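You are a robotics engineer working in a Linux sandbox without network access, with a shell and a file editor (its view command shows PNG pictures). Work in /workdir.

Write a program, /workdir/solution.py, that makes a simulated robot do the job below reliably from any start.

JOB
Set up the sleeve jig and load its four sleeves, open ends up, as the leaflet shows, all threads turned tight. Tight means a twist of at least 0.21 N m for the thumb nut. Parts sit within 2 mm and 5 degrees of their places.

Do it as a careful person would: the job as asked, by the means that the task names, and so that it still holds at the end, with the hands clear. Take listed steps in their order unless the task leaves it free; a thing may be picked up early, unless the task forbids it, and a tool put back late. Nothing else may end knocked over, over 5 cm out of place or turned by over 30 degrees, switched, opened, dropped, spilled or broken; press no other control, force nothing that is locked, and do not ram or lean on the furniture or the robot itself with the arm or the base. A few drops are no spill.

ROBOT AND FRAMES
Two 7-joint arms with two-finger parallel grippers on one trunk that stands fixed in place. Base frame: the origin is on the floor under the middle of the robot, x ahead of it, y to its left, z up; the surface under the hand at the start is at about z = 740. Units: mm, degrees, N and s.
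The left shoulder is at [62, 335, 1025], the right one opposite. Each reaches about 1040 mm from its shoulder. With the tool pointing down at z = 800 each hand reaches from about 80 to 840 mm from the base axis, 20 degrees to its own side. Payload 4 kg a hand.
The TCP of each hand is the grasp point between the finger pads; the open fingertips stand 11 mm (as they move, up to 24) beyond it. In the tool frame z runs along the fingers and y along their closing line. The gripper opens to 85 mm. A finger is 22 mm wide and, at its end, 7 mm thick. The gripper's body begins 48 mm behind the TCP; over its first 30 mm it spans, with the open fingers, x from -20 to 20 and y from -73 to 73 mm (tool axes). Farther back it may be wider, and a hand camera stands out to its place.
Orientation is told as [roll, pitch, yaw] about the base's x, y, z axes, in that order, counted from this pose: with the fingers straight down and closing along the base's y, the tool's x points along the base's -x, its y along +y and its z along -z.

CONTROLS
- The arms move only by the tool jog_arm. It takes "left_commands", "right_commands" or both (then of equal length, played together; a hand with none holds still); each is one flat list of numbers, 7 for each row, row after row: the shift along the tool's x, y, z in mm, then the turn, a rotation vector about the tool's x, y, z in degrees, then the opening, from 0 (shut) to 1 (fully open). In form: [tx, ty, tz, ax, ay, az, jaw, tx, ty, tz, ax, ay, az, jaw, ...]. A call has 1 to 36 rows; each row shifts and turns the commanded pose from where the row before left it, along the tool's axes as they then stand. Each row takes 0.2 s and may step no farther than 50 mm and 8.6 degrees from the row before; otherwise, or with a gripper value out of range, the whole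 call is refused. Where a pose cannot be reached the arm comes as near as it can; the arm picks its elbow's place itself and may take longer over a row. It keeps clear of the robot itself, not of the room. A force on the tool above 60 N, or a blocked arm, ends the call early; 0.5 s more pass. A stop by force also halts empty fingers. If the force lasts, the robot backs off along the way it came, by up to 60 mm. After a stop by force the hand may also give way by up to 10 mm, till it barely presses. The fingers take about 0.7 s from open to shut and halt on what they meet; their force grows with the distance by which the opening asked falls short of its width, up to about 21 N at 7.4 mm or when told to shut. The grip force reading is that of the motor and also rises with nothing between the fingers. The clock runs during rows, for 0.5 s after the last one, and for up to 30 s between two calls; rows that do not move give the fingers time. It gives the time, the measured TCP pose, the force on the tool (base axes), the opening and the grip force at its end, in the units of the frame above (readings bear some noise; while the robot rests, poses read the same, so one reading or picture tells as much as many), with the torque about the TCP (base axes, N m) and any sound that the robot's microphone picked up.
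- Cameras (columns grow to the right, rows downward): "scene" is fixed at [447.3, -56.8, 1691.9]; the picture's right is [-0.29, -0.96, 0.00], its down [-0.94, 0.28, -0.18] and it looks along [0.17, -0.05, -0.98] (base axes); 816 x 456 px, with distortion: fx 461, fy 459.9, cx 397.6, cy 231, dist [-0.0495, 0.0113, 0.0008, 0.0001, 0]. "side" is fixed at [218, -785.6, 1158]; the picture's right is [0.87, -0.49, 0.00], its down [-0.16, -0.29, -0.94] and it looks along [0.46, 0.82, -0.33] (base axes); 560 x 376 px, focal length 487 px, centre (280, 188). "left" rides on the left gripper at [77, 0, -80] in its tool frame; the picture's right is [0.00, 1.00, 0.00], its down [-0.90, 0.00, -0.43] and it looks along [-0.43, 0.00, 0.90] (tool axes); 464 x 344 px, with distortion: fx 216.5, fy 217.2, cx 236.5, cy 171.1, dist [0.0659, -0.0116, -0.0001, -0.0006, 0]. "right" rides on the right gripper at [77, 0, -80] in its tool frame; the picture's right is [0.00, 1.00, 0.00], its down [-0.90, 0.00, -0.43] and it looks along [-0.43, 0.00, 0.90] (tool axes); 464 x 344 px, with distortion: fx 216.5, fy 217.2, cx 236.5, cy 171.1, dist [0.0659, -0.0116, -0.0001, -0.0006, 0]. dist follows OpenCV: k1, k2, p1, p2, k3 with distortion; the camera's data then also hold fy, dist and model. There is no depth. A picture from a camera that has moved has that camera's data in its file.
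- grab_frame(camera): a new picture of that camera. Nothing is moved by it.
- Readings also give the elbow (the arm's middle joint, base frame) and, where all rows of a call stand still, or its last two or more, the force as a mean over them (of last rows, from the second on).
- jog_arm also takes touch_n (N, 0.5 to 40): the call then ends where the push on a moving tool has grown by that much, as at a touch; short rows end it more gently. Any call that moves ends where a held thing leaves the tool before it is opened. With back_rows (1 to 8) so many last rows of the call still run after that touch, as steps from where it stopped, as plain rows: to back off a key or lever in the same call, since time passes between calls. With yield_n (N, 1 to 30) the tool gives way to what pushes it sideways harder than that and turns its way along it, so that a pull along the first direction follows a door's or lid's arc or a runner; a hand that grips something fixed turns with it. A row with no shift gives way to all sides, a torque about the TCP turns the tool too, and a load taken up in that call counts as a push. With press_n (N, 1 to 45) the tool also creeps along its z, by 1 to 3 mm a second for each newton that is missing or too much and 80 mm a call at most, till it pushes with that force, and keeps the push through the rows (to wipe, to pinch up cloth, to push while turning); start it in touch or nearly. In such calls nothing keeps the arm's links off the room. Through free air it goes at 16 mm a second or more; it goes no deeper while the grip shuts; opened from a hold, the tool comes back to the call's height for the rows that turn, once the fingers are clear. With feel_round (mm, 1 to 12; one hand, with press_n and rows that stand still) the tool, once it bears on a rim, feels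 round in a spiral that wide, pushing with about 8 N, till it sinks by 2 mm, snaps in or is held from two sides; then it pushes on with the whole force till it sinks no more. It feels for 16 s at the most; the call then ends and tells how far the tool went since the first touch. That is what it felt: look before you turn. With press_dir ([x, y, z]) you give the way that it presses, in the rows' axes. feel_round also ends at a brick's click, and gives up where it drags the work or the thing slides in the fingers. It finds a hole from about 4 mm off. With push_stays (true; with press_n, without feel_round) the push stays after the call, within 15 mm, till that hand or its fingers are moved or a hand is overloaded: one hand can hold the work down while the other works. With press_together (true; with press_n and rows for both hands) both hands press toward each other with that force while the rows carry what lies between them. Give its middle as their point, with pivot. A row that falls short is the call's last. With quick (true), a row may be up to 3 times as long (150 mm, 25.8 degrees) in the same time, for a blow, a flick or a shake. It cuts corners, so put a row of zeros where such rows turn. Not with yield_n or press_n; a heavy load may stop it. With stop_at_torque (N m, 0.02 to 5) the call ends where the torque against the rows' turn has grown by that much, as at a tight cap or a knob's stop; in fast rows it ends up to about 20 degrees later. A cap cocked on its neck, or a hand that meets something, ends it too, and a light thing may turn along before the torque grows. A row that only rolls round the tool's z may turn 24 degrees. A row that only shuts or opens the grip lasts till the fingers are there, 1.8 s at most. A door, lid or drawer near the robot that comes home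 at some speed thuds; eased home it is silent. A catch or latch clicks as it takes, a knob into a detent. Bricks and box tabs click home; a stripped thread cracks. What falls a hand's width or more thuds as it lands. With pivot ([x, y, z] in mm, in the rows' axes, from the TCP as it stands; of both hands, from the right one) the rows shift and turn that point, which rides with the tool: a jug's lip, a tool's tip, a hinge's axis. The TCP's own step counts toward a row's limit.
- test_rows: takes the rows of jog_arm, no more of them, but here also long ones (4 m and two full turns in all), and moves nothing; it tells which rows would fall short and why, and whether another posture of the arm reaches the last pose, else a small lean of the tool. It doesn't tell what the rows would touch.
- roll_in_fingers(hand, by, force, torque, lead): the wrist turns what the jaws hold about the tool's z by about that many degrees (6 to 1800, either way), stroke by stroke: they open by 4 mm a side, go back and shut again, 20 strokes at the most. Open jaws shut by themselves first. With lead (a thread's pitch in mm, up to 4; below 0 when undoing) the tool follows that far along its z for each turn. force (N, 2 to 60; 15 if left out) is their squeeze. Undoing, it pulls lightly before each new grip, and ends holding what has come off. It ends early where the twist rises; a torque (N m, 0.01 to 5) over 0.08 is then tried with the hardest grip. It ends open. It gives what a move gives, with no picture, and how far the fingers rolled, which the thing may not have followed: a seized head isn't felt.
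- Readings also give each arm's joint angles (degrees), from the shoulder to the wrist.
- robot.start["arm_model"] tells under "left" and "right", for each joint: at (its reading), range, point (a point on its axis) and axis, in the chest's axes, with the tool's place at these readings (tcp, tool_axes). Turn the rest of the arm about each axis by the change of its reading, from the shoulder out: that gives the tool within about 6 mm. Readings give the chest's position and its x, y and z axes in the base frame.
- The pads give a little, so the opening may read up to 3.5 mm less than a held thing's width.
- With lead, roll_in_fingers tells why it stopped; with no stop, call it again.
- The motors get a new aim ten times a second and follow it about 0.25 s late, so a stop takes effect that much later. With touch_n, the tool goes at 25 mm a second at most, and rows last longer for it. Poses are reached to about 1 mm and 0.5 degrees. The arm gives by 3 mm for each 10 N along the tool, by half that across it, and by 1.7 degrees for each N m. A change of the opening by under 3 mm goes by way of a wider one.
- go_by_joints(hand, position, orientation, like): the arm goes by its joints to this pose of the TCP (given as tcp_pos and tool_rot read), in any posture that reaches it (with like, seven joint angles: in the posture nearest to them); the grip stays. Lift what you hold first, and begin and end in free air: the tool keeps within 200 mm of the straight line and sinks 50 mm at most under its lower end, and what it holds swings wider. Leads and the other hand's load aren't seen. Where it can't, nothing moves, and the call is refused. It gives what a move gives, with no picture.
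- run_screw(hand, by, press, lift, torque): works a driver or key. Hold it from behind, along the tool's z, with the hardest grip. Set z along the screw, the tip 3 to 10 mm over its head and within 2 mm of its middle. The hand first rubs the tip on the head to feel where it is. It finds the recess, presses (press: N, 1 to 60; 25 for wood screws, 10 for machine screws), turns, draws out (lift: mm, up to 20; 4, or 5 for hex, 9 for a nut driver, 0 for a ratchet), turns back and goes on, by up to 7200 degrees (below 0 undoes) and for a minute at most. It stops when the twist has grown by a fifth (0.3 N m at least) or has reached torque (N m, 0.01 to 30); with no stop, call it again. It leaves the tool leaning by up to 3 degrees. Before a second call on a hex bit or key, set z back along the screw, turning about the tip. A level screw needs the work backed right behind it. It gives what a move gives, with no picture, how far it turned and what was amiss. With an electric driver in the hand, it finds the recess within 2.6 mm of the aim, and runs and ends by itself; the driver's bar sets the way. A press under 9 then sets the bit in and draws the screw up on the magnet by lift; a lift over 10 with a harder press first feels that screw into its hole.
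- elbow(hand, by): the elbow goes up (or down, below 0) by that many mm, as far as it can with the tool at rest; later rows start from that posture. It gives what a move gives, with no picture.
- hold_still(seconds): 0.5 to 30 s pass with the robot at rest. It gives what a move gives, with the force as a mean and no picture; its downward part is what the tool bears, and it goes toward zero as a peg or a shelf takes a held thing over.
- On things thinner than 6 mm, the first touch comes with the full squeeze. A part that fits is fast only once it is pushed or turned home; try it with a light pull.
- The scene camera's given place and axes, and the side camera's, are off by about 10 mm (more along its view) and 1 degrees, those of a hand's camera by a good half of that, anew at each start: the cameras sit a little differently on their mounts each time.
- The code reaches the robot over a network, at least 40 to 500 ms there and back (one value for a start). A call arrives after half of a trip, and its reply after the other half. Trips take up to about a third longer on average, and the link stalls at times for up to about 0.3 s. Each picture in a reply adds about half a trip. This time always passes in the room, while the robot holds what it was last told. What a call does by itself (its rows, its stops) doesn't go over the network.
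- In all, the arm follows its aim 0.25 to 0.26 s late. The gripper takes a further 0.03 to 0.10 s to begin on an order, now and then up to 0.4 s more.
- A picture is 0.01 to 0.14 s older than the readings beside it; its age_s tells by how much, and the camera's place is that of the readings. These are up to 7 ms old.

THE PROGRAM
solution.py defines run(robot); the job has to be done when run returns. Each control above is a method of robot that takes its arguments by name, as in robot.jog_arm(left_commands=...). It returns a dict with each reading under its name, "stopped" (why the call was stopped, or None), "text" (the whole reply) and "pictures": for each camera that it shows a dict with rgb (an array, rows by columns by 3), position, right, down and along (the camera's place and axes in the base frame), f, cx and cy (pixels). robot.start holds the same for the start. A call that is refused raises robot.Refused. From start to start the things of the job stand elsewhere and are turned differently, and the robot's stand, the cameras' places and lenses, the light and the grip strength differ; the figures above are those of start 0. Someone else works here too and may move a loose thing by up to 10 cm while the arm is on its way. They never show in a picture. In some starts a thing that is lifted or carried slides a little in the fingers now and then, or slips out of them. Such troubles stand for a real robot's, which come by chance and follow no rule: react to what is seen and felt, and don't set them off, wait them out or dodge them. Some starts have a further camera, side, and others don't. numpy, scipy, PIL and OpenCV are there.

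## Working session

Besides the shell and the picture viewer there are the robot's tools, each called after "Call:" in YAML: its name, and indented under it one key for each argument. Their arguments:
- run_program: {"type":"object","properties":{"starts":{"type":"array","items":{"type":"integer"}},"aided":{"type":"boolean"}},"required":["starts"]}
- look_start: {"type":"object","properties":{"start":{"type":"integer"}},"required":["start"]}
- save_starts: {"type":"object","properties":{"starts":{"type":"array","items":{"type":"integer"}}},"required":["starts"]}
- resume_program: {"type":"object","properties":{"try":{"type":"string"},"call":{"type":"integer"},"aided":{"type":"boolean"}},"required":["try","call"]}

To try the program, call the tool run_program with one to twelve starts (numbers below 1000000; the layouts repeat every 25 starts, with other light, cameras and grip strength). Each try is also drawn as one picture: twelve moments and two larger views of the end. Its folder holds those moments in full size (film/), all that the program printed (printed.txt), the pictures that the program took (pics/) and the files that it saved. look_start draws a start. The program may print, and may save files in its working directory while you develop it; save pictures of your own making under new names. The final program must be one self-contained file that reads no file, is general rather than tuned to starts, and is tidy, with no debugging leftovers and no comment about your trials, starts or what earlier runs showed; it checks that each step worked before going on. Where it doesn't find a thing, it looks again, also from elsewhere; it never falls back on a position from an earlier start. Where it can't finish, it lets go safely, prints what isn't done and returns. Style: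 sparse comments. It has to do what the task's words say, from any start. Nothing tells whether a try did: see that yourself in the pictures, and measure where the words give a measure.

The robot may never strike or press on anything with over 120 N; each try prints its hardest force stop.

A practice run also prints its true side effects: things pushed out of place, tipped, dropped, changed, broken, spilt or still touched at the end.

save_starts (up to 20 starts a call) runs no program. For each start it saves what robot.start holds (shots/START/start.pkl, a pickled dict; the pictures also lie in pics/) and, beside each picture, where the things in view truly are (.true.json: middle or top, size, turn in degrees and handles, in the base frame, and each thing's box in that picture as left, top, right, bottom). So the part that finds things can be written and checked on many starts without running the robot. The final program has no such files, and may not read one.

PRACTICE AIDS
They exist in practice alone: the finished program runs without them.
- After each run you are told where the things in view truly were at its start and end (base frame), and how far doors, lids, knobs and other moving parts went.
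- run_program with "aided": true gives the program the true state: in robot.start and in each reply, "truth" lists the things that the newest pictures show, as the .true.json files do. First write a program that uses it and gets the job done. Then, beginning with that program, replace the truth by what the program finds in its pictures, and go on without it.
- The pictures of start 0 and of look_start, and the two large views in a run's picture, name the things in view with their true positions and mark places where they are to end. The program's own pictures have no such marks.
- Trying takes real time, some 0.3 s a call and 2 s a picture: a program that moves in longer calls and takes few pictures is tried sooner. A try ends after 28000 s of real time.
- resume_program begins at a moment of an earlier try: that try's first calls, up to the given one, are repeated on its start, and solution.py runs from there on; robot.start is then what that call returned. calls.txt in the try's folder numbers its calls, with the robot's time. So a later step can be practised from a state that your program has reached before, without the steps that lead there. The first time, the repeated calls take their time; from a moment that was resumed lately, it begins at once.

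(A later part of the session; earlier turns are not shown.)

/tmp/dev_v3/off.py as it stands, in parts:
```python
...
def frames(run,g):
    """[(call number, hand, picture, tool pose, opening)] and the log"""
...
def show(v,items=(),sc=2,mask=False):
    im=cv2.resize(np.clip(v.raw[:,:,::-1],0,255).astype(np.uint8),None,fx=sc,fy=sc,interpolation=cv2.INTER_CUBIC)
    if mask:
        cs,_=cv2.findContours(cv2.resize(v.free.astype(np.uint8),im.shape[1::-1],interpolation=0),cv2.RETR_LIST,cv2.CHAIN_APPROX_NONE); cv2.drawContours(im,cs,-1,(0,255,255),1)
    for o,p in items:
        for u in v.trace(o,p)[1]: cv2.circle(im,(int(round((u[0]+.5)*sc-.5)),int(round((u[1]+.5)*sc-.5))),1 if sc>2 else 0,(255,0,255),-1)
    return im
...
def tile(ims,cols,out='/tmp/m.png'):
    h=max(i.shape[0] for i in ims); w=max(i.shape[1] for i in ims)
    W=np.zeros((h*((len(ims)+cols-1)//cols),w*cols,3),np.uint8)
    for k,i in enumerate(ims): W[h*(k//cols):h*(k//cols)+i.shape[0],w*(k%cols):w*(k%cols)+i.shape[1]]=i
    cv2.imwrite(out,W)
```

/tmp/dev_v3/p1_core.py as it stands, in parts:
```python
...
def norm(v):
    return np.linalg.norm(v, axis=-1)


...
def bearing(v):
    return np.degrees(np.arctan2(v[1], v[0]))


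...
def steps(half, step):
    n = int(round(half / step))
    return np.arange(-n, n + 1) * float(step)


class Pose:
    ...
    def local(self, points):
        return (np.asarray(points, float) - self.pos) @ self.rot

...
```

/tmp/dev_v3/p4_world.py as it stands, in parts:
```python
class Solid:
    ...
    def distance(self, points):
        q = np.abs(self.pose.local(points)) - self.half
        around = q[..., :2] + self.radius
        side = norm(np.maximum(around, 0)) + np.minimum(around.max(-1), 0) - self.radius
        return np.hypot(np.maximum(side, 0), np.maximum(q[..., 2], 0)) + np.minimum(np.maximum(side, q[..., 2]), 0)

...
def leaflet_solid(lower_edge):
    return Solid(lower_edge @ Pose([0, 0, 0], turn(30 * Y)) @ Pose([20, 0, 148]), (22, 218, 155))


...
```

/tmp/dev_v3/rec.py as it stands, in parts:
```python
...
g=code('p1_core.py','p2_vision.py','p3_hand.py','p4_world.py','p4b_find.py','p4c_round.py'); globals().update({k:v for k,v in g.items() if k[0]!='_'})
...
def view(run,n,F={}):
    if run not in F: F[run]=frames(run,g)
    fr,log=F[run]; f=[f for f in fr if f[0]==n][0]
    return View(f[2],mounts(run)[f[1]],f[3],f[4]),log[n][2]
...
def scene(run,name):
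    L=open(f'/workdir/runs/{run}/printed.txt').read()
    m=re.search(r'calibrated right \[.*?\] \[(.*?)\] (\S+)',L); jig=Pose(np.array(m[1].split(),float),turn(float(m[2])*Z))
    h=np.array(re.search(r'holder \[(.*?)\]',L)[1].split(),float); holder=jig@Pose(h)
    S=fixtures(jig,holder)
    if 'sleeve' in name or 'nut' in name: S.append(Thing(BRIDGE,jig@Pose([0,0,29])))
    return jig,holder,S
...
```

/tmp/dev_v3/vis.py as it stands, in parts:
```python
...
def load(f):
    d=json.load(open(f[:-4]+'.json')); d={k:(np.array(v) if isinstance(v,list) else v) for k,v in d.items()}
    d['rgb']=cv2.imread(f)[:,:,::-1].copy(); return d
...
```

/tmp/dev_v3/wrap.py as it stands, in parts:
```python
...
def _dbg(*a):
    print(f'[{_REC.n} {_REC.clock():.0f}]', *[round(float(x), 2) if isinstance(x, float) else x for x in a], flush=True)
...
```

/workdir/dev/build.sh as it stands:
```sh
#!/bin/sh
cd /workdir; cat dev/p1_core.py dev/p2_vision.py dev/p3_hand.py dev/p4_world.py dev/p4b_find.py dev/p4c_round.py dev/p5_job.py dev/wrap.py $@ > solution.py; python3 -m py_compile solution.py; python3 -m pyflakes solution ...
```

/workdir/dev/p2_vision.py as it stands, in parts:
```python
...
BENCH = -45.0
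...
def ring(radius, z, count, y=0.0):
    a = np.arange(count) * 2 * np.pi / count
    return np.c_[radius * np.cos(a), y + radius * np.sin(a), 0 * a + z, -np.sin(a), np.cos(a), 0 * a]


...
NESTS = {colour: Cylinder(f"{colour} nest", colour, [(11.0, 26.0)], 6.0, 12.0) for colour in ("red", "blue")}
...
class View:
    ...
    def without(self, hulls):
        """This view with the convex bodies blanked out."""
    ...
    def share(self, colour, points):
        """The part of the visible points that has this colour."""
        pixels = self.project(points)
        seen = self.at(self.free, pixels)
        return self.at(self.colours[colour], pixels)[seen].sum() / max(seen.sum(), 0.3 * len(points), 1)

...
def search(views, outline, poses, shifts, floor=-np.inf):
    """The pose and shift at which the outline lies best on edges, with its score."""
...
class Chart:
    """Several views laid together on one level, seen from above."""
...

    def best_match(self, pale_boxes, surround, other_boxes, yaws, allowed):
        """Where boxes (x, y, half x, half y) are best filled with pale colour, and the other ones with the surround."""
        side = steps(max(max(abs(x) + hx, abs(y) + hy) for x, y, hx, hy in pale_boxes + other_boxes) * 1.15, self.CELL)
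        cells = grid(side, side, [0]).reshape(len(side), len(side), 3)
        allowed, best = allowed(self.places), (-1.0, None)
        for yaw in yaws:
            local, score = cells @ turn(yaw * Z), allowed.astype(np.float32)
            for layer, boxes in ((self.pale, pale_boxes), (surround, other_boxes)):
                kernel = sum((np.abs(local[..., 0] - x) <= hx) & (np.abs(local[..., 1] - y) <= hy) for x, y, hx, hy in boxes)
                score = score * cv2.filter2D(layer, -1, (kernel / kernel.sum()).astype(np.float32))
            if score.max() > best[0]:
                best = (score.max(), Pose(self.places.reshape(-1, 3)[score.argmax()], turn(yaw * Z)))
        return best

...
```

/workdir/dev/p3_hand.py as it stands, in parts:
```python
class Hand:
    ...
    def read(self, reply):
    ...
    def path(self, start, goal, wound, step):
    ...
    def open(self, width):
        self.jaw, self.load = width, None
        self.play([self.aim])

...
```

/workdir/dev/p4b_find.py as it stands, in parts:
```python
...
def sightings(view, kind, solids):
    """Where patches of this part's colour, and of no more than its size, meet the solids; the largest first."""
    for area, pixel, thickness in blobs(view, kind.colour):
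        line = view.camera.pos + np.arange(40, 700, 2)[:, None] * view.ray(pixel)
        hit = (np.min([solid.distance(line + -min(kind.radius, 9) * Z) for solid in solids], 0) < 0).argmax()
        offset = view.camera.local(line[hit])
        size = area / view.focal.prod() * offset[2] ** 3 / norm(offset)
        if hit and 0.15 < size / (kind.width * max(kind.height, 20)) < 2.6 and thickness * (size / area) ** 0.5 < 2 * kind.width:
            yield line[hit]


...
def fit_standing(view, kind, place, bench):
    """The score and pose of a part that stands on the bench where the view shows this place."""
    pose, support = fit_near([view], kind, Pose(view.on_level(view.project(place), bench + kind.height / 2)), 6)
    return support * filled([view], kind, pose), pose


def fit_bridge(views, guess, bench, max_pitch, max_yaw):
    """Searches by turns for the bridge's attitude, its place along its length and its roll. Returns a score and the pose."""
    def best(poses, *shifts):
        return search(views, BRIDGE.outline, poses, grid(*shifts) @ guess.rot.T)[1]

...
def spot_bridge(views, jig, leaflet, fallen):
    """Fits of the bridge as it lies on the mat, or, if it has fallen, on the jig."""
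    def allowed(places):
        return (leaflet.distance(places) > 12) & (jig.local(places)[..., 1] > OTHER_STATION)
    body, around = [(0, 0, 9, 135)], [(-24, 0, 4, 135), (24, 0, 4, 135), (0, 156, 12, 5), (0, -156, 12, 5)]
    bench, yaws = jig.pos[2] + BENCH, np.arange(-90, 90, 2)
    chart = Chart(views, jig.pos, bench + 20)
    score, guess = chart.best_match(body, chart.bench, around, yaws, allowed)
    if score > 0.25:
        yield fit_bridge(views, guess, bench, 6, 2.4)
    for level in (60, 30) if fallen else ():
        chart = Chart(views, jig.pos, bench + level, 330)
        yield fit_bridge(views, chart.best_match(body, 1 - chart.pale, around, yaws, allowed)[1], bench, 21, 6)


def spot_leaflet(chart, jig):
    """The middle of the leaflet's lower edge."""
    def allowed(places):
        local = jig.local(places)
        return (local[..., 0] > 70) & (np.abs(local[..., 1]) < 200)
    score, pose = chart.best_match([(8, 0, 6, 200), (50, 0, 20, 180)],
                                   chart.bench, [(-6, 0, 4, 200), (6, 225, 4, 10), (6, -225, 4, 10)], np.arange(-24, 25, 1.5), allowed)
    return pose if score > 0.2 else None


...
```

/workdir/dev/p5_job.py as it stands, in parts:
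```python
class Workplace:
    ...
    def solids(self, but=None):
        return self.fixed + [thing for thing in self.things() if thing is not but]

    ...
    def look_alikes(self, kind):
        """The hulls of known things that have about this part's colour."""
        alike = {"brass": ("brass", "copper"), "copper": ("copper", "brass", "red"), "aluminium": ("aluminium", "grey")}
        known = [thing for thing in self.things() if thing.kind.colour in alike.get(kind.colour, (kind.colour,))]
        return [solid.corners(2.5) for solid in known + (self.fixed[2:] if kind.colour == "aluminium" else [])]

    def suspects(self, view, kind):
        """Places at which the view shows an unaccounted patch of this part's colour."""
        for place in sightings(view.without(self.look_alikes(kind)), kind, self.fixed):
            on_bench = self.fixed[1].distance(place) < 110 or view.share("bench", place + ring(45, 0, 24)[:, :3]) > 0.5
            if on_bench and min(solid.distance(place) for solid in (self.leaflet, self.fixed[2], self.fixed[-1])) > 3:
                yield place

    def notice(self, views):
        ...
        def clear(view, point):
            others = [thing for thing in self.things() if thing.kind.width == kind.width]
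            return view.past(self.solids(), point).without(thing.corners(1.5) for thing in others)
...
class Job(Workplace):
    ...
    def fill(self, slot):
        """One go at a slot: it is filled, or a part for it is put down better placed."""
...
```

```bash
cd /workdir; cat > /tmp/t56.py <<'E'
exec(open('/workdir/dev/rec.py').read())
ims=[]
for run in sys.argv[1:]:
    fr,log=frames(run,g)
    L=open(f'/workdir/runs/{run}/printed.txt').read()
    end=int(re.search(r'\[(\d+) \d+\] holder \[',L)[1])
    V=[view(run,f[0])[0] for f in fr if f[0]<=end]
    jig,holder,S=scene(run,'x')
    c=Chart(V,jig.pos,jig.pos[2]+BENCH+3)
    im=(np.dstack([c.pale,np.maximum(c.pale,.5*c.bench),c.pale])*255).astype(np.uint8)[::-1,::-1].copy()
    ims.append(im)
    ims+= [show(V[0],sc=1),show(V[1],sc=1)]
tile(ims,3)
E
python3 /tmp/t56.py 014_start38 014_start45 014_start48
```

```text
(no output)
```

View /tmp/m.png

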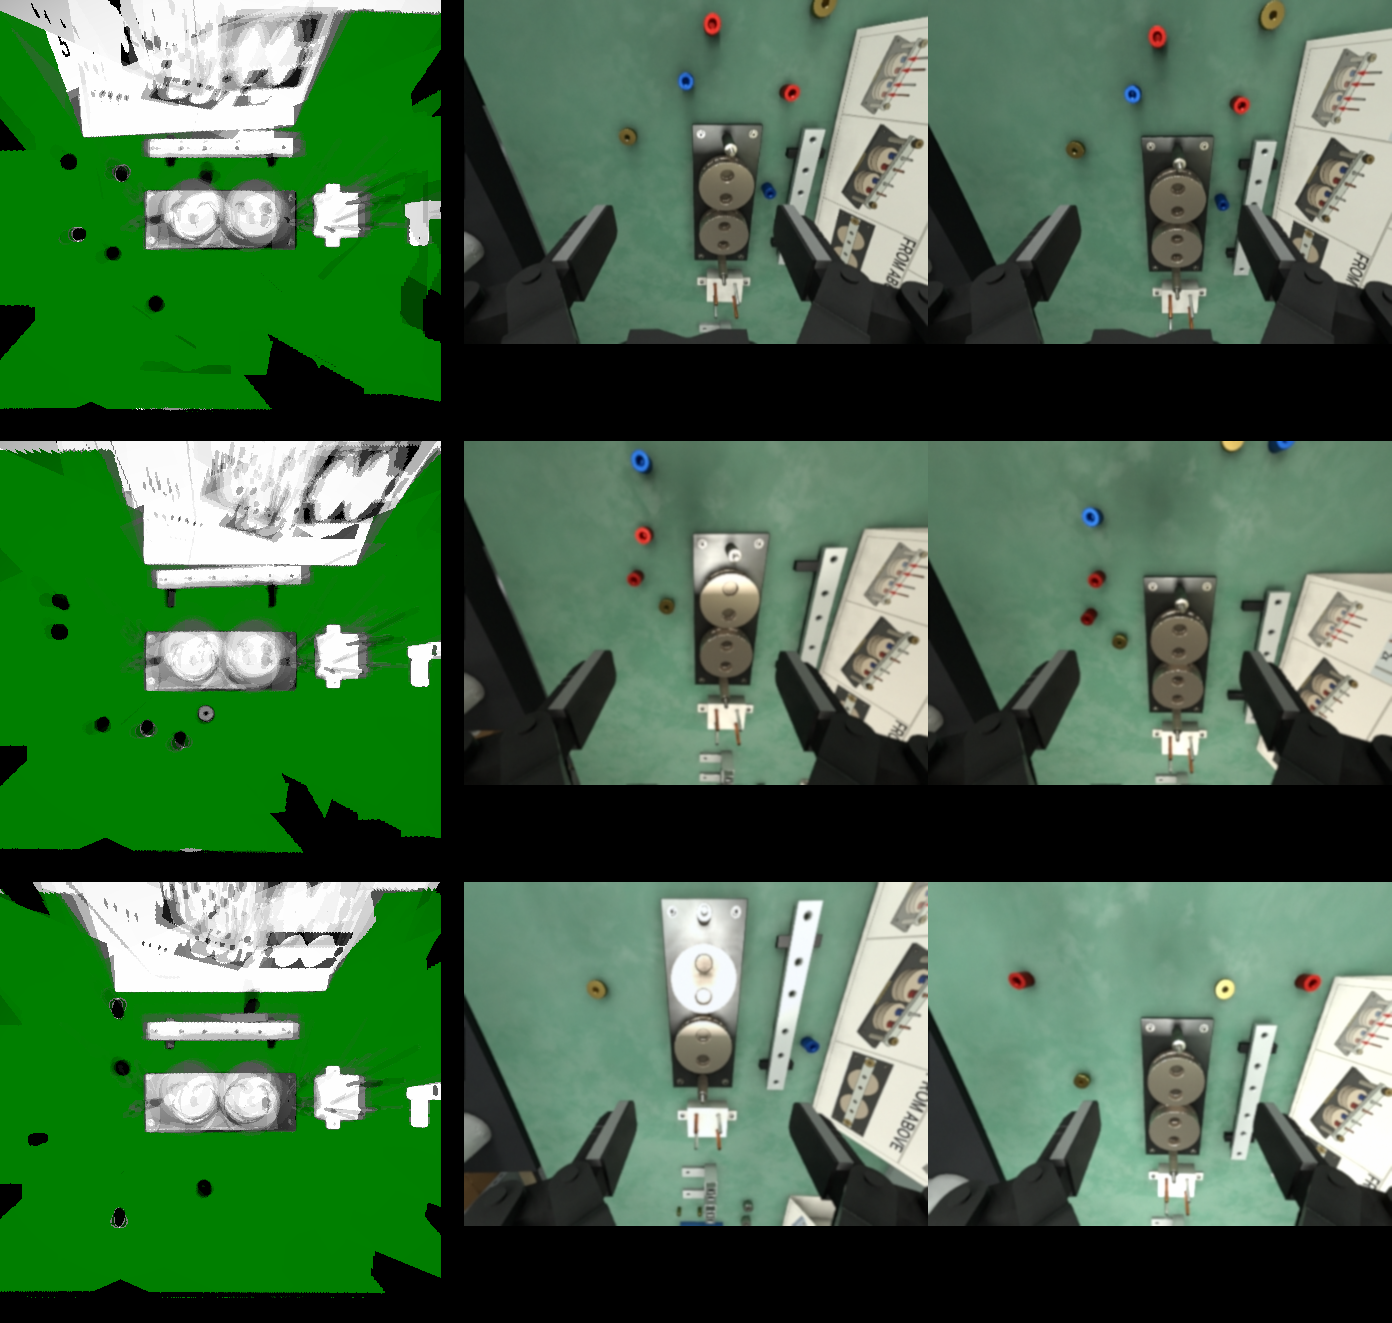

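```bash
cd /workdir; cp -r dev /tmp/dev_v4; python3 - <<'E'
import re
def sub(f,a,b):
    s=open(f).read(); assert s.count(a)==1,(f,a,s.count(a)); open(f,'w').write(s.replace(a,b))
sub('dev/p2_vision.py','''    def best_match(self, pale_boxes, surround, other_boxes, yaws, allowed):
        """Where boxes (x, y, half x, half y) are best filled with pale colour, and the other ones with the surround."""
        side = steps(max(max(abs(x) + hx, abs(y) + hy) for x, y, hx, hy in pale_boxes + other_boxes) * 1.15, self.CELL)
''','''    def best_match(self, pattern, yaws, allowed):
        """Where a pattern fits best. Each of its parts is a layer and the boxes (x, y, half x, half y) that it should fill."""
        side = steps(max(max(abs(x) + hx, abs(y) + hy) for _, boxes in pattern for x, y, hx, hy in boxes) * 1.15, self.CELL)
''')
sub('dev/p2_vision.py','''            for layer, boxes in ((self.pale, pale_boxes), (surround, other_boxes)):
''','''            for layer, boxes in pattern:
''')
sub('dev/p4b_find.py','chart.best_match(body, chart.bench, around, yaws, allowed)','chart.best_match([(chart.pale, body), (chart.bench, around)], yaws, allowed)')
sub('dev/p4b_find.py','''        yield fit_bridge(views, chart.best_match(body, 1 - chart.pale, around, yaws, allowed)[1], bench, 21, 6)
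''','''        _, guess = chart.best_match([(chart.pale, body), (1 - chart.pale, around)], yaws, allowed)
        yield fit_bridge(views, guess, bench, 21, 6)
''')
sub('dev/p4b_find.py','''    score, pose = chart.best_match([(8, 0, 6, 200), (50, 0, 20, 180)],
                                   chart.bench, [(-6, 0, 4, 200), (6, 225, 4, 10), (6, -225, 4, 10)], np.arange(-24, 25, 1.5), allowed)
    return pose if score > 0.2 else None
''','''    pattern = [(chart.pale, [(14, 0, 12, 200)]), (chart.bench, [(-7, 0, 4, 200)])]
    for side in (1, -1):
        pattern += [(chart.pale, [(7, 185 * side, 5, 20)]), (1 - chart.pale, [(-7, 190 * side, 4, 20), (2, 222 * side, 6, 6)])]
    score, pose = chart.best_match(pattern, np.arange(-15, 16, 1.0), allowed)
    _dbg('leaflet score', score)
    return pose if score > 0.1 else None
''')
E
cat > /tmp/t55.py <<'E'
exec(open('/workdir/dev/rec.py').read())
import json
g['_dbg']=lambda *a:print(*a,end=' ')
for run in sys.argv[1:]:
    L=open(f'/workdir/runs/{run}/printed.txt').read()
    s=int(run.split('start')[1])%25
    T=[q for f in glob.glob(f'/workdir/shots/{s}/pics/*.true.json') for q in (lambda t:t['things'] if isinstance(t,dict) else t)(json.load(open(f)))]
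    fr,log=frames(run,g)
    m=re.search(r'\[(\d+) \d+\] holder \[',L)
    if not m: continue
    V=[view(run,f[0])[0] for f in fr if f[0]<=int(m[1])]
    jig,holder,S=scene(run,'x')
    q=[q for q in T if q['name']=='leaflet' and abs(q['centre'][1]-jig.pos[1])<250][0]
    t0=time.time(); e=spot_leaflet(Chart(V,jig.pos,jig.pos[2]+BENCH+3),jig)
    print(run,e and e.local(q['centre']),e and round(bearing(e.rot[:,0])),q['yaw'],round(time.time()-t0,1),flush=True)
    view.__defaults__[0].clear()
E
python3 /tmp/t55.py $(ls runs | grep -E '^01[0-4]')
```

```text
Traceback (most recent call last):
  File "/tmp/t55.py", line 13, in <module>
    q=[q for q in T if q['name']=='leaflet' and abs(q['centre'][1]-jig.pos[1])<250][0]
      ~~~~~~~~~~~~~~~~~~~~~~~~~~~~~~~~~~~~~~~~~~~~~~~~~~~~~~~~~~~~~~~~~~~~~~~~~~~~~^^^
IndexError: list index out of range
```

```bash
cd /workdir; sed -i 's/^    V=\[view/    T+=things(log); V=[view/' /tmp/t55.py; sed -i "s/<250\]\[0\]/<250]; q=q[0] if q else dict(centre=jig.pos*0,yaw=None)/" /tmp/t55.py; python3 /tmp/t55.py $(ls runs | grep -E '^01[0-4]')
```

```text
leaflet score 0.97672886 010_start5 [ 97.2   0.5 130. ] 0 -90.0 4.9
leaflet score 0.8542468 010_start8 [ 96.3   1.1 130.3] 0 -90.0 4.5
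leaflet score 0.9142986 011_start16 [ 94.9   2.9 129.8] 0 -90.0 4.3
leaflet score 0.89114994 011_start33 [ 95.26   2.86 129.7 ] -1 -90.0 5.0
leaflet score 0.83811635 012_start41 [ 96.    1.8 129.8] 0 -90.0 4.6
leaflet score 0.9063351 012_start58 [ 94.2   4.6 129.9] 0 -90.0 4.7
leaflet score 0.9474707 013_start31 [ 98.68   0.66 130.1 ] 2 -88.0 4.2
leaflet score 0.95261496 013_start43 [ 96.72   0.16 130.2 ] -3 -93.0 4.1
leaflet score 0.9782154 013_start44 [ 95.19   3.78 129.7 ] 2 -88.0 4.0
leaflet score 0.91666687 013_start49 [ 97.3  -0.7 130. ] 1 -89.0 4.0
leaflet score 0.9292217 014_start27 [ 97.54   1.5  129.7 ] 4 -86.0 4.4
leaflet score 0.9141187 014_start28 [ 94.68   2.86 129.  ] -3 -93.0 4.1
leaflet score 0.68667394 014_start32 [ 96.62   3.05 130.1 ] -4 -94.0 5.1
leaflet score 0.98178196 014_start34 [ 96.7   2.  130.2] 0 -90.0 4.9
leaflet score 0.88004684 014_start36 [ 96.8    1.24 129.9 ] 3 -88.0 4.4
leaflet score 0.93725485 014_start37 [ 96.8   1.2 130.7] 0 -90.0 4.5
leaflet score 0.5728099 014_start38 [ 94.06   4.48 129.2 ] 3 -87.0 4.4
leaflet score 0.97115237 014_start40 [ 99.7  -0.4 129.7] 0 -90.0 4.4
leaflet score 0.6885921 014_start42 [ 94.7   2.6 129.8] 0 -90.0 4.8
leaflet score 0.4046251 014_start45 [ 95.41   0.27 129.9 ] -1 -90.0 4.7
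leaflet score 0.8808904 014_start46 [ 96.2   1.7 129.8] 0 -90.0 4.4
leaflet score 0.9340339 014_start48 [ 97.4   1.8 130.1] 0 -90.0 4.9
```

```bash
cd /workdir; cut -c1-200 runs/014_start48/printed.txt | head -120
```

```text
[13 30] calibrated right [-6.4 -2.1 -4.9  0.2 -0.2 -0.6] [554.6 -69.8 784.9] 0.14 0.65
[24 61] calibrated left [ 4.4 -3.2 -0.4 -0.2  0.5  0.3] [554.1 -69.9 783.8] 0.13 0.86
[24 61] holder [   9.7 -225.1  -18.9] 0.76 leaflet [220.   -0.5 -42. ]
[24 61] hole aluminium sleeve 0.39 0.0
[24 61] hole copper sleeve 0.44 0.63
[24 61] hole copper sleeve 0.44 0.71
[24 61] hole aluminium sleeve 0.51 0.0
[24 61] noticed thumb nut [620.8 125.1 747.9] 0.85
[24 61] noticed thumb nut [387.3 -36.9 747.9] 0.83
[24 61] noticed blue nest [483.4 286.2 752.9] 0.68
[24 61] noticed red nest [331.8 131.7 752.9] 0.53
[24 61] noticed red nest [734.8 134.2 752.9] 0.48
[24 61] bridge [689.4 -70.1 758.2] [ 0.  -2.3  0.2] 0.59 truth-est [0.6 0.1 0.8] tilt 0 yaw -90.0
[24 61] ----- blue nest 74 mm left of the middle
[41 136] inspected blue nest [ 531.5 -573.3  808.8] [ 531.5 -573.3  808.8] [0. 0. 1.] 0.0 truth-est [207.5 446.3 -55.8] tilt 0 yaw 148.0
[52 169] inspected blue nest [ 578.5 -613.1  808.3] [ 570.1 -681.   785. ] [-0.8  0.  -0.6] 0.07 truth-est [168.9 554.  -32. ] tilt 0 yaw 148.0
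[64 204] grip plan left [483.4 286.2 777.3] 15.0 [ 0.  0. -0.] (22.0, 40) -104.4 slant 0.0
[66 207] examined blue nest [483.3 287.9 752.9] [-0. -0.  1.] 0.86 0.94 truth-est [0.7 0.1 0.1] tilt 0 yaw -146.0
[74 224] kept 0.69 slid 0.7 [-0.2 -0.   0.1] [ 0.  -0.9  0. ] 0.53
[74 224] held blue nest [-0. -0. -0.] [-0.1 -0.6 -0. ] truth-est [ 1.3 -0.3  0.5] tilt 0 yaw -176.0 jig [0.4 0.3 0. ] 0.09 0.79
[78 231] gap 0.96 [0.  0.4 0. ]
[81 234] seated? blue nest 74 mm left of the middle [0.1 0.3 1.3] 0.81 0.94 open 2.47 truth-est [ 0.9 -0.4 -0.2] tilt 0 yaw -176.0
[81 234] ----- red nest 30 mm left of the middle
[81 234] grip plan left [734.8 134.2 777.3] -0.0 [-0. -0.  0.] (22.0, 40) -58.6 slant 0.0
[83 239] examined red nest [735.3 134.7 752.9] [-0.  0.  1.] 0.83 0.67 truth-est [0.7 0.3 0.1] tilt 0 yaw -33.0
[91 253] kept 0.62 slid 0.62 [-0.2  0.2  0.1] [-0.  -0.8 -0. ] 0.44
[91 253] held red nest [-0.   0.3 -0. ] [ 0.1 -0.3 -0. ] truth-est [ 0.9 -0.6 -0.4] tilt 0 yaw -33.0 jig [0.1 0.3 0. ] 0.11 0.85
[93 257] gap 1.04 [-0.7  0.7  0.4]
[96 261] seated? red nest 30 mm left of the middle [0.  0.1 0.5] 0.8 0.89 open 1.46 truth-est [ 0.9 -0.2  0.7] tilt 0 yaw -33.0
[96 261] ----- blue nest 30 mm right of the middle
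[117 316] inspected blue nest [ 530.8 -572.9  808.7] [ 530.8 -572.9  808.7] [0. 0. 1.] 0.0 truth-est [208.2 445.9 -55.7] tilt 0 yaw 148.0
[128 350] inspected blue nest [ 581.5 -612.1  807.8] [ 573.1 -680.6  778.7] [-0.1  0.  -1. ] 0.05 truth-est [165.9 553.6 -25.7] tilt 0 yaw 148.0
blue nest 30 mm right of the middle: no blue nest was found
[140 383] ----- blue nest 30 mm right of the middle
[161 438] inspected blue nest [ 530.  -574.6  808.5] [ 530.  -574.6  808.5] [0. 0. 1.] 0.0 truth-est [209.  447.6 -55.5] tilt 0 yaw 148.0
[172 472] inspected blue nest [ 580.4 -612.5  807.7] [ 577.6 -680.6  776.4] [-1.   0.   0.2] 0.06 truth-est [161.4 553.6 -23.4] tilt 0 yaw 148.0
blue nest 30 mm right of the middle: no blue nest was found
[184 506] ----- blue nest 30 mm right of the middle
[205 561] inspected blue nest [ 530.9 -574.6  808.1] [ 530.9 -574.6  808.1] [0. 0. 1.] 0.0 truth-est [208.1 447.6 -55.1] tilt 0 yaw 148.0
[216 594] inspected blue nest [ 579.3 -612.9  807.6] [ 571.7 -681.1  778.4] [-0.2  0.  -1. ] 0.05 truth-est [167.3 554.1 -25.4] tilt 0 yaw 148.0
blue nest 30 mm right of the middle: no blue nest was found
[228 628] ----- blue nest 30 mm right of the middle
[249 683] inspected blue nest [ 531.4 -573.1  808.7] [ 531.4 -573.1  808.7] [0. 0. 1.] 0.0 truth-est [207.6 446.1 -55.7] tilt 0 yaw 148.0
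[260 717] inspected blue nest [ 578.6 -612.7  808.1] [ 576.6 -680.8  778.2] [ 1.  -0.  -0.1] 0.06 truth-est [162.4 553.8 -25.2] tilt 0 yaw 148.0
blue nest 30 mm right of the middle: no blue nest was found
[272 751] ----- red nest 74 mm right of the middle
[272 751] grip plan left [331.8 131.7 777.3] -15.0 [ 0.  0. -0.] (22.0, 40) -57.01 slant 0.0
[274 755] examined red nest [331.3 133.1 752.9] [-0.  0.  1.] 0.94 0.68 truth-est [ 0.7 -0.1  0.1] tilt 0 yaw 3.0
[282 770] kept 0.61 slid 0.63 [-0.4  0.1  0.1] [-0.  -1.7 -0. ] 1.07
[282 770] held red nest [-0.   0.1 -0. ] [ 0.  -1.1  0. ] truth-est [ 1.3 -0.7 -0.4] tilt 0 yaw 3.0 jig [0.5 0.4 0. ] 0.12 0.83
[286 777] gap 1.27 [ 0.7 -0.5 -0.3]
[289 780] seated? red nest 74 mm right of the middle [0.  0.  0.4] 0.77 1.0 open 1.36 truth-est [ 0.7 -0.1  0.8] tilt 0 yaw 2.0
[289 780] ----- blue nest 30 mm right of the middle
[310 836] inspected blue nest [ 529.5 -573.3  808.4] [ 529.5 -573.3  808.4] [0. 0. 1.] 0.0 truth-est [209.5 446.3 -55.4] tilt 0 yaw 148.0
[321 869] inspected blue nest [ 580.5 -612.4  807.9] [ 576.3 -680.9  776. ] [-1.  0.  0.] 0.05 truth-est [162.7 553.9 -23. ] tilt 0 yaw 148.0
blue nest 30 mm right of the middle: no blue nest was found
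[333 902] ----- blue nest 30 mm right of the middle
[354 957] inspected blue nest [ 531.2 -573.4  808.4] [ 531.2 -573.4  808.4] [0. 0. 1.] 0.0 truth-est [207.8 446.4 -55.4] tilt 0 yaw 148.0
[365 990] inspected blue nest [ 578.2 -613.5  807.6] [ 571.3 -680.8  778.3] [-0.1  0.  -1. ] 0.05 truth-est [167.7 553.8 -25.3] tilt 0 yaw 148.0
blue nest 30 mm right of the middle: no blue nest was found
[377 1024] ----- blue nest 30 mm right of the middle
[398 1080] inspected blue nest [ 529.9 -575.   808.2] [ 529.9 -575.   808.2] [0. 0. 1.] 0.0 truth-est [209.1 448.  -55.2] tilt 0 yaw 148.0
[409 1113] inspected blue nest [ 577.6 -612.8  808.4] [ 570.5 -680.6  778.8] [-0.2  0.  -1. ] 0.05 truth-est [168.5 553.6 -25.8] tilt 0 yaw 148.0
blue nest 30 mm right of the middle: no blue nest was found
[421 1147] ----- blue nest 30 mm right of the middle
[442 1202] inspected blue nest [ 528.6 -574.1  808.6] [ 528.6 -574.1  808.6] [0. 0. 1.] 0.0 truth-est [210.4 447.1 -55.6] tilt 0 yaw 148.0
[453 1236] inspected blue nest [ 576.9 -612.9  808.4] [ 571.6 -680.9  779.1] [-0.1  0.  -1. ] 0.05 truth-est [167.4 553.9 -26.1] tilt 0 yaw 148.0
blue nest 30 mm right of the middle: no blue nest was found
[465 1269] ----- blue nest 30 mm right of the middle
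[486 1324] inspected blue nest [ 529.6 -575.9  808.3] [ 529.6 -575.9  808.3] [0. 0. 1.] 0.0 truth-est [209.4 448.9 -55.3] tilt 0 yaw 148.0
[497 1357] inspected blue nest [ 579.7 -613.4  807.6] [ 573.3 -680.8  778.2] [-0.1  0.  -1. ] 0.05 truth-est [165.7 553.8 -25.2] tilt 0 yaw 148.0
blue nest 30 mm right of the middle: the left hand was stopped: out of reach
[506 1386] ----- blue nest 30 mm right of the middle
[527 1439] inspected blue nest [ 531.4 -573.1  808.4] [ 531.4 -573.1  808.4] [0. 0. 1.] 0.0 truth-est [207.6 446.1 -55.4] tilt 0 yaw 148.0
[538 1472] inspected blue nest [ 577.7 -613.4  808. ] [ 574.7 -681.1  777.4] [-1.   0.   0.1] 0.05 truth-est [164.3 554.1 -24.4] tilt 0 yaw 148.0
blue nest 30 mm right of the middle: the left hand was stopped: out of reach
[547 1500] ----- blue nest 30 mm right of the middle
[568 1553] inspected blue nest [ 533.7 -573.   808.4] [ 533.7 -573.   808.4] [0. 0. 1.] 0.0 truth-est [205.3 446.  -55.4] tilt 0 yaw 148.0
[579 1587] inspected blue nest [ 580.  -612.3  808.2] [ 573.  -680.6  779.3] [-0.1  0.  -1. ] 0.06 truth-est [166.  553.6 -26.3] tilt 0 yaw 148.0
blue nest 30 mm right of the middle: the left hand was stopped: out of reach
[588 1614] ----- blue nest 30 mm right of the middle
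[609 1667] inspected blue nest [ 530.3 -573.7  808.8] [ 530.3 -573.7  808.8] [0. 0. 1.] 0.0 truth-est [208.7 446.7 -55.8] tilt 0 yaw 148.0
[620 1701] inspected blue nest [ 579.7 -611.8  808.5] [ 577.3 -680.5  774.5] [ 1.  -0.   0.1] 0.05 truth-est [161.7 553.5 -21.5] tilt 0 yaw 148.0
blue nest 30 mm right of the middle: the left hand was stopped: out of reach
This step could not be finished.
Not done: blue nest 30 mm right of the middle; guide bridge; thumb nut 128 mm left of the middle; thumb nut 128 mm right of the middle; aluminium sleeve 74 mm left of the middle; copper sleeve 30 mm l
real time 1690 cpu 117
```

View /workdir/start0/pics/000_scene.png

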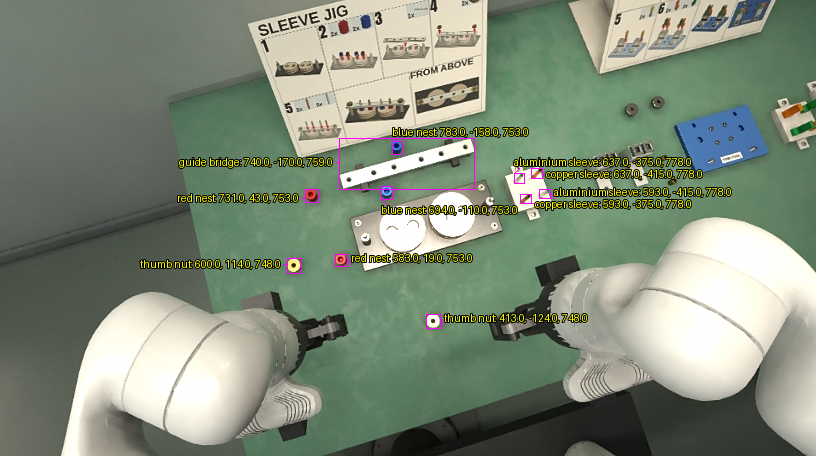

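```bash
cd /workdir; cat > /tmp/t57.py <<'E'
import sys; sys.path.insert(0,'/workdir/dev')
exec(open('/workdir/dev/rec.py').read())
run='014_start48'
fr,log=frames(run,g); jig,holder,S=scene(run,'x')
lf=leaflet_solid(jig@Pose([222,0,-45])); S+=[lf]
for f in fr[:22]:
    v=view(run,f[0])[0]
    for p in sightings(v,NESTS['blue'],S):
        if norm(p-[739,-127,753])<40: print(f[0],p,[round(v.share('bench',p+ring(r,0,24)[:,:3]),2) for r in (25,45,70)],lf.distance(p),fit_standing(v,NESTS['blue'],p,740)[0])
E
python3 /tmp/t57.py; sed -n 1,200p /tmp/t23.py
```

```text
3 [ 741.72 -129.26  748.72] [np.float64(1.0), np.float64(0.42), np.float64(0.38)] 32.865569256436316 0.3105263157894737
9 [ 748.72 -128.98  748.56] [np.float64(0.62), np.float64(0.33), np.float64(0.38)] 26.598218450345563 0.2517361111111111
11 [ 748.98 -127.63  748.17] [np.float64(0.67), np.float64(0.22), np.float64(0.35)] 26.17646661121929 0.3356481481481482
13 [ 763.08 -126.07  748.46] [np.float64(0.29), np.float64(0.13), np.float64(0.14)] 14.105771468814403 0.10633680555555555
22 [ 747.81 -128.31  748.73] [np.float64(0.62), np.float64(0.33), np.float64(0.38)] 27.474858458068404 0.5257309941520468
24 [ 749.27 -131.05  748.25] [np.float64(0.46), np.float64(0.33), np.float64(0.33)] 25.975236007723602 0.3730994152046784
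27 [ 744.27 -124.16  748.46] [np.float64(1.0), np.float64(0.38), np.float64(0.33)] 30.44905433681206 0.6695652173913044
29 [ 744.12 -127.32  747.67] [np.float64(1.0), np.float64(0.42), np.float64(0.45)] 30.250190268323227 0.48245614035087714
35 [ 749.64 -127.28  747.79] [np.float64(0.67), np.float64(0.33), np.float64(0.38)] 25.41991543180378 0.27879050925925924
44 [ 743.35 -130.05  748.16] [np.float64(1.0), np.float64(0.33), np.float64(0.38)] 31.159680768158783 0.29166666666666663
46 [ 743.23 -121.84  747.58] [np.float64(0.96), np.float64(0.42), np.float64(0.47)] 31.005499233013246 0.29441550925925924
"""offline planning on true layouts"""
import sys,json; sys.path.insert(0,'/workdir/dev')
from off import *
g=code('p1_core.py','p2_vision.py','p3_hand.py','p4_world.py','p4b_find.py','p4c_round.py','p5_job.py'); globals().update({k:v for k,v in g.items() if k[0]!='_'})
g['_dbg']=lambda *a: LOG.append(a); g['_truth']=lambda *a:''; LOG=[]
K={k.name:k for k in (*NESTS.values(),*SLEEVES.values(),NUT,BRIDGE)}
class R: pass
def world(s):
    r=R(); r.start=pickle.load(open(f'/workdir/shots/{s}/start.pkl','rb'))
    job=Job(r); T={}
    for f in glob.glob(f'/workdir/shots/{s}/pics/*.true.json'):
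        t=json.load(open(f)); t=t['things'] if isinstance(t,dict) else t
        for q in t: T[q['name'],tuple(q['centre'])]=q
    T=list(T.values())
    sl=np.mean([q['centre'] for q in T if 'sleeve' in q['name']],0)
    job.jig=Pose([sl[0]-10,sl[1]+225,785])
    lf=min([q for q in T if q['name']=='leaflet' and abs(q['centre'][1]-job.jig.pos[1])<200] or [dict(centre=job.jig([308,0,0]),yaw=-90)],key=lambda q:abs(q['centre'][1]-job.jig.pos[1]))
    job.lay_out(job.jig@Pose(HOLDER),Pose([lf['centre'][0]-97,lf['centre'][1],740],turn((lf['yaw']+90)*Z)))
    for h in job.hands: h.jig=job.jig
    job.right.parked=True
    for q in T:
        if q['name'] in K:
            k=K[q['name']]; p=Pose(q['centre'])
            if k is BRIDGE:
                p=p.turned((q['yaw']+90)*Z)
                if q['tilt']>20: p=p.turned(-q['tilt']*Y)
            job.loose.append(Thing(k,p))
    return job
if __name__=='__main__':
  for s in map(int,sys.argv[1:]):
    job=world(s); print('start',s,job.jig.pos)
    for slot in job.slots:
        t=time.time()
        try:
            hand,thing,tool,span,op=job.plan_grip(slot); c=LOG[-1][-3]
        except Setback as e: print('   ',slot,e,[job.jig.local(t.pose.pos) for t in job.loose if t.kind is slot.kind]); continue
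        hand.load=held(thing,tool,span); hand.aim=tool; hand.opening=span; job.loose.remove(thing)
        for h in job.hands: h.parked=h is not hand
        w=job.roomiest(hand,job.ways_in(hand,slot,hand.load))
        if w is None or time.time()-t>2: print('   ',slot,hand.name,job.jig.local(thing.pose.pos),'lean',round(lean_of(tool)),'op',op,'cost',round(c),'direct',w is not None,round(time.time()-t,1))
        if w is not None: hand.aim=w
        slot.thing=Thing(slot.kind,job.jig@slot.seat); hand.load=None
```

```bash
cd /workdir; python3 - <<'E'
def sub(f,a,b):
    s=open(f).read(); assert s.count(a)==1,(f,a,s.count(a)); open(f,'w').write(s.replace(a,b))
sub('dev/p4b_find.py','''    """Where patches of this part's colour, and of no more than its size, meet the solids; the largest first."""
''','''    """Where patches of this part's colour, and of no more than its size, meet which solid; the largest first."""
''')
sub('dev/p4b_find.py','''        hit = (np.min([solid.distance(line + -min(kind.radius, 9) * Z) for solid in solids], 0) < 0).argmax()
''','''        distances = np.array([solid.distance(line + -min(kind.radius, 9) * Z) for solid in solids])
        hit = (distances.min(0) < 0).argmax()
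''')
sub('dev/p4b_find.py','''            yield line[hit]
''','''            yield line[hit], solids[distances[:, hit].argmin()]
''')
sub('dev/p5_job.py','''        for place in sightings(view.without(self.look_alikes(kind)), kind, self.fixed):
            on_bench = self.fixed[1].distance(place) < 110 or view.share("bench", place + ring(45, 0, 24)[:, :3]) > 0.5
            if on_bench and min(solid.distance(place) for solid in (self.leaflet, self.fixed[2], self.fixed[-1])) > 3:
                yield place
''','''        for place, ground in sightings(view.without(self.look_alikes(kind)), kind, self.fixed):
            mat = max(view.share("bench", place + ring(radius, 0, 24)[:, :3]) for radius in (25, 45, 70))
            if ground not in (self.leaflet, self.fixed[2], self.fixed[-1]) and (mat > 0.3 or self.fixed[1].distance(place) < 110):
                yield place
''')
E
grep -n -A60 -m1 -- '----- thumb nut' runs/014_start36/printed.txt | cut -c1-220
```

```text
51:[124 234] ----- thumb nut 128 mm left of the middle
52-[124 234] grip plan left [641.7 213.6 765.4] 60.0 [-0.  0.  0.] (28.0, 46) -35.1 slant 0.0
53-[127 244] examined thumb nut [641.5 214.1 748.1] [ 0. -0.  1.] 0.72 1.0 truth-est [ 1.5 -1.1 -0.1] tilt 0 yaw -179.0
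54-[137 257] kept 0.63 slid 0.71 [ 0.4  0.6 -1.9] [ 0.1  2.8 -0. ] 2.56
55-[137 257] held thumb nut [-0.4  0.1 -0.3] [ 0.   0.1 -0. ] truth-est [ 0.7  0.4 -0.3] tilt 0 yaw -149.0 jig [-0.   0.1 -0. ] -0.03 0.94
56-[143 264] gap 6.91 [0.3 0.3 0.4]
57-[147 335] rolled 840.0 [606.1 108.3 848.6] False [ 4.  3. -2.]
58-[151 403] rolled 770.0 [605.1 107.9 846.5] False [ 0. -5.  0.]
59-[155 434] rolled 191.0 [605.1 108.2 844.7] True [13. 19. -8.]
60-[158 437] seated? thumb nut 128 mm left of the middle [-0.1  0.2  0.4] 0.82 1.0 open 1.0 truth-est [ 1.4 -1.   0.5] tilt 0 yaw 117.0
61-[158 437] ----- thumb nut 128 mm right of the middle
62-[158 437] grip plan right [358.3 172.5 765.4] -15.0 [-0.  0.  0.] (28.0, 46) -20.66 slant 0.0
63-[161 447] examined thumb nut [358.1 172.5 748.1] [0. 0. 1.] 0.62 1.0 truth-est [-0.1 -0.5 -0.1] tilt 0 yaw -77.0
64-[169 461] kept 0.16 slid 0.52 [ 0.3 -0.1  9.1] [-0.  4.  0.] 12.43
65-[169 461] held thumb nut [ 0.3 -0.1  9.1] [-0.   4.2  0. ] truth-est [-0.9 -1.  -0.8] tilt 6 yaw -153.0 jig [-0.1 -0.6 -0. ] -0.04 0.94
66-[175 468] gap 8.04 [-0.1  0.6  0.1]
67-[176 469] gap 7.94 [ 0.2 -0.3  0.2]
68-thumb nut 128 mm right of the middle: the thumb nut has left its stud
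69-[181 498] ----- thumb nut 128 mm right of the middle
70-[189 516] inspected thumb nut [ 604.7 -148.5  835. ] [ 604.5 -147.3  834.1] [-0. -0.  1.] 0.51 truth-est [ 0.5 -0.7 -1.1] tilt 0 yaw -55.0
71-[189 516] rests [ 604.5 -147.3  834.1] [-0. -0.  1.] truth-est [ 0.5 -0.7 -1.1] tilt 0 yaw -55.0
72-[189 516] grip plan right [ 604.5 -147.3  851.4] -180.0 [ 0. -0.  0.] (28.0, 46) 38.82 slant 0.0
73-[191 521] examined thumb nut [ 605.1 -147.8  834.1] [-0. -0.  1.] 0.59 0.98 truth-est [-0.1 -0.2 -1.1] tilt 0 yaw -55.0
74-thumb nut 128 mm right of the middle: the right hand was stopped: stopped in row 8 (right hand): the arm was blocked; the commanded pose is now the measured one
75-[199 531] kept 0.5 slid 0.6 [ 0.1 -0.6  0.8] [ 0.   4.7 -0. ] 2.68
76-[199 531] set aside 0 [440.4   8.8 740.1] -150.0 [-0.2  0.6  0. ]
77-the thumb nut slipped out of the fingers
78-[200 534] ----- thumb nut 128 mm right of the middle
79-[208 552] inspected thumb nut [ 604.9 -148.9  833.9] [ 604.6 -147.3  833.2] [-0. -0.  1.] 0.53 truth-est [ 0.4 -0.7 -0.2] tilt 0 yaw -45.0
80-[208 552] rests [ 604.6 -147.3  833.2] [-0. -0.  1.] truth-est [ 0.4 -0.7 -0.2] tilt 0 yaw -45.0
81-[208 552] grip plan right [ 604.3 -148.1  850.5] -111.15 [ 2.6 -1.   0. ] (28.0, 46) 44.15 slant 0.0
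82-[210 558] examined thumb nut [ 604.8 -147.8  833.2] [-0. -0.  1.] 0.7 1.0 truth-est [ 0.2 -0.2 -0.2] tilt 0 yaw -45.0
83-thumb nut 128 mm right of the middle: the right hand was stopped: stopped in row 8 (right hand): the arm was blocked; the commanded pose is now the measured one
84-[218 569] kept 0.51 slid 0.54 [-0.  -0.6  0.9] [-0.   1.2  0. ] 0.7
85-[218 569] set aside 0 [440.4   8.8 740.1] -90.0 [-0.7  0.1  0. ]
86-the thumb nut slipped out of the fingers
87-[221 575] ----- thumb nut 128 mm right of the middle
88-[229 591] inspected thumb nut [ 604.7 -148.9  833.8] [ 604.6 -147.2  833.4] [ 0.  -0.1  1. ] 0.53 truth-est [ 0.4 -0.8 -0.4] tilt 0 yaw -34.0
89-[229 591] rests [ 604.6 -147.2  833.4] [ 0.  -0.1  1. ] truth-est [ 0.4 -0.8 -0.4] tilt 0 yaw -34.0
90-[229 591] grip plan right [ 604.7 -148.1  850.7] 98.9 [ 3.   0.5 -0. ] (28.0, 46) 44.99 slant 0.0
91-[231 598] examined thumb nut [ 604.3 -146.4  833.4] [ 0.  -0.1  1. ] 0.55 0.55 truth-est [ 0.7 -1.6 -0.4] tilt 0 yaw -34.0
92-[240 609] kept 0.37 slid 0.7 [0.1 0.2 8.2] [ 0.1  0.4 -0. ] 10.81
93-[240 609] held thumb nut [0.1 0.2 8.2] [ 0.1  0.5 -0. ] truth-est [ 0.1 -0.2 -1. ] tilt 0 yaw -45.0 jig [ 0.2 -0.2 -0. ] -0.03 0.92
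94-[246 617] gap 7.35 [ 7.7 -2.4 -8.7]
95-thumb nut 128 mm right of the middle: the thumb nut has left its stud
96-[251 668] ----- thumb nut 128 mm right of the middle
97-[259 686] inspected thumb nut [ 604.5 -148.4  834.3] [ 604.8 -147.1  831.2] [-0.  -0.1  1. ] 0.38 truth-est [ 0.2 -0.9 -0.2] tilt 0 yaw -126.0
98-[259 686] rests [ 604.8 -147.1  831.2] [-0.  -0.1  1. ] truth-est [ 0.2 -0.9 -0.2] tilt 0 yaw -126.0
99-[259 686] grip plan right [ 604.7 -149.5  848.4] -93.38 [ 7.9 -0.5  0. ] (28.0, 46) 50.12 slant 0.0
100-[261 693] examined thumb nut [ 604.6 -147.2  831.2] [-0.  -0.1  1. ] 0.53 1.0 truth-est [ 0.4 -0.8 -0.2] tilt 0 yaw -126.0
101-thumb nut 128 mm right of the middle: the right hand was stopped: stopped in row 4 (right hand): the arm was blocked; the commanded pose is now the measured one
102-[270 705] kept 0.43 slid 0.51 [ 0.3 -0.4  1. ] [-0.   3.4  0. ] 2.05
103-[270 705] set aside 0 [440.4   8.8 740.1] -60.0 [-0.4 -0.1  0. ]
104-the thumb nut slipped out of the fingers
105-[273 712] ----- thumb nut 128 mm right of the middle
106-[281 728] inspected thumb nut [ 604.9 -148.9  833.5] [ 604.5 -147.2  831.7] [ 0.  -0.1  1. ] 0.51 truth-est [ 0.5 -0.8 -0.7] tilt 0 yaw -118.0
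107-[281 728] rests [ 604.5 -147.2  831.7] [ 0.  -0.1  1. ] truth-est [ 0.5 -0.8 -0.7] tilt 0 yaw -118.0
108-[281 728] grip plan right [ 604.6 -148.2  849. ] 96.16 [ 3.1  0.3 -0. ] (28.0, 46) 45.27 slant 0.0
109-[283 736] examined thumb nut [ 604.5 -146.5  831.7] [ 0.  -0.1  1. ] 0.6 0.82 truth-est [ 0.5 -1.5 -0.7] tilt 0 yaw -118.0
110-thumb nut 128 mm right of the middle: the right hand was stopped: stopped in row 8 (right hand): the arm was blocked; the commanded pose is now the measured one
111-[292 747] kept 0.66 slid 0.69 [0.  0.  1.7] [ 0.   3.6 -0. ] 2.51
```

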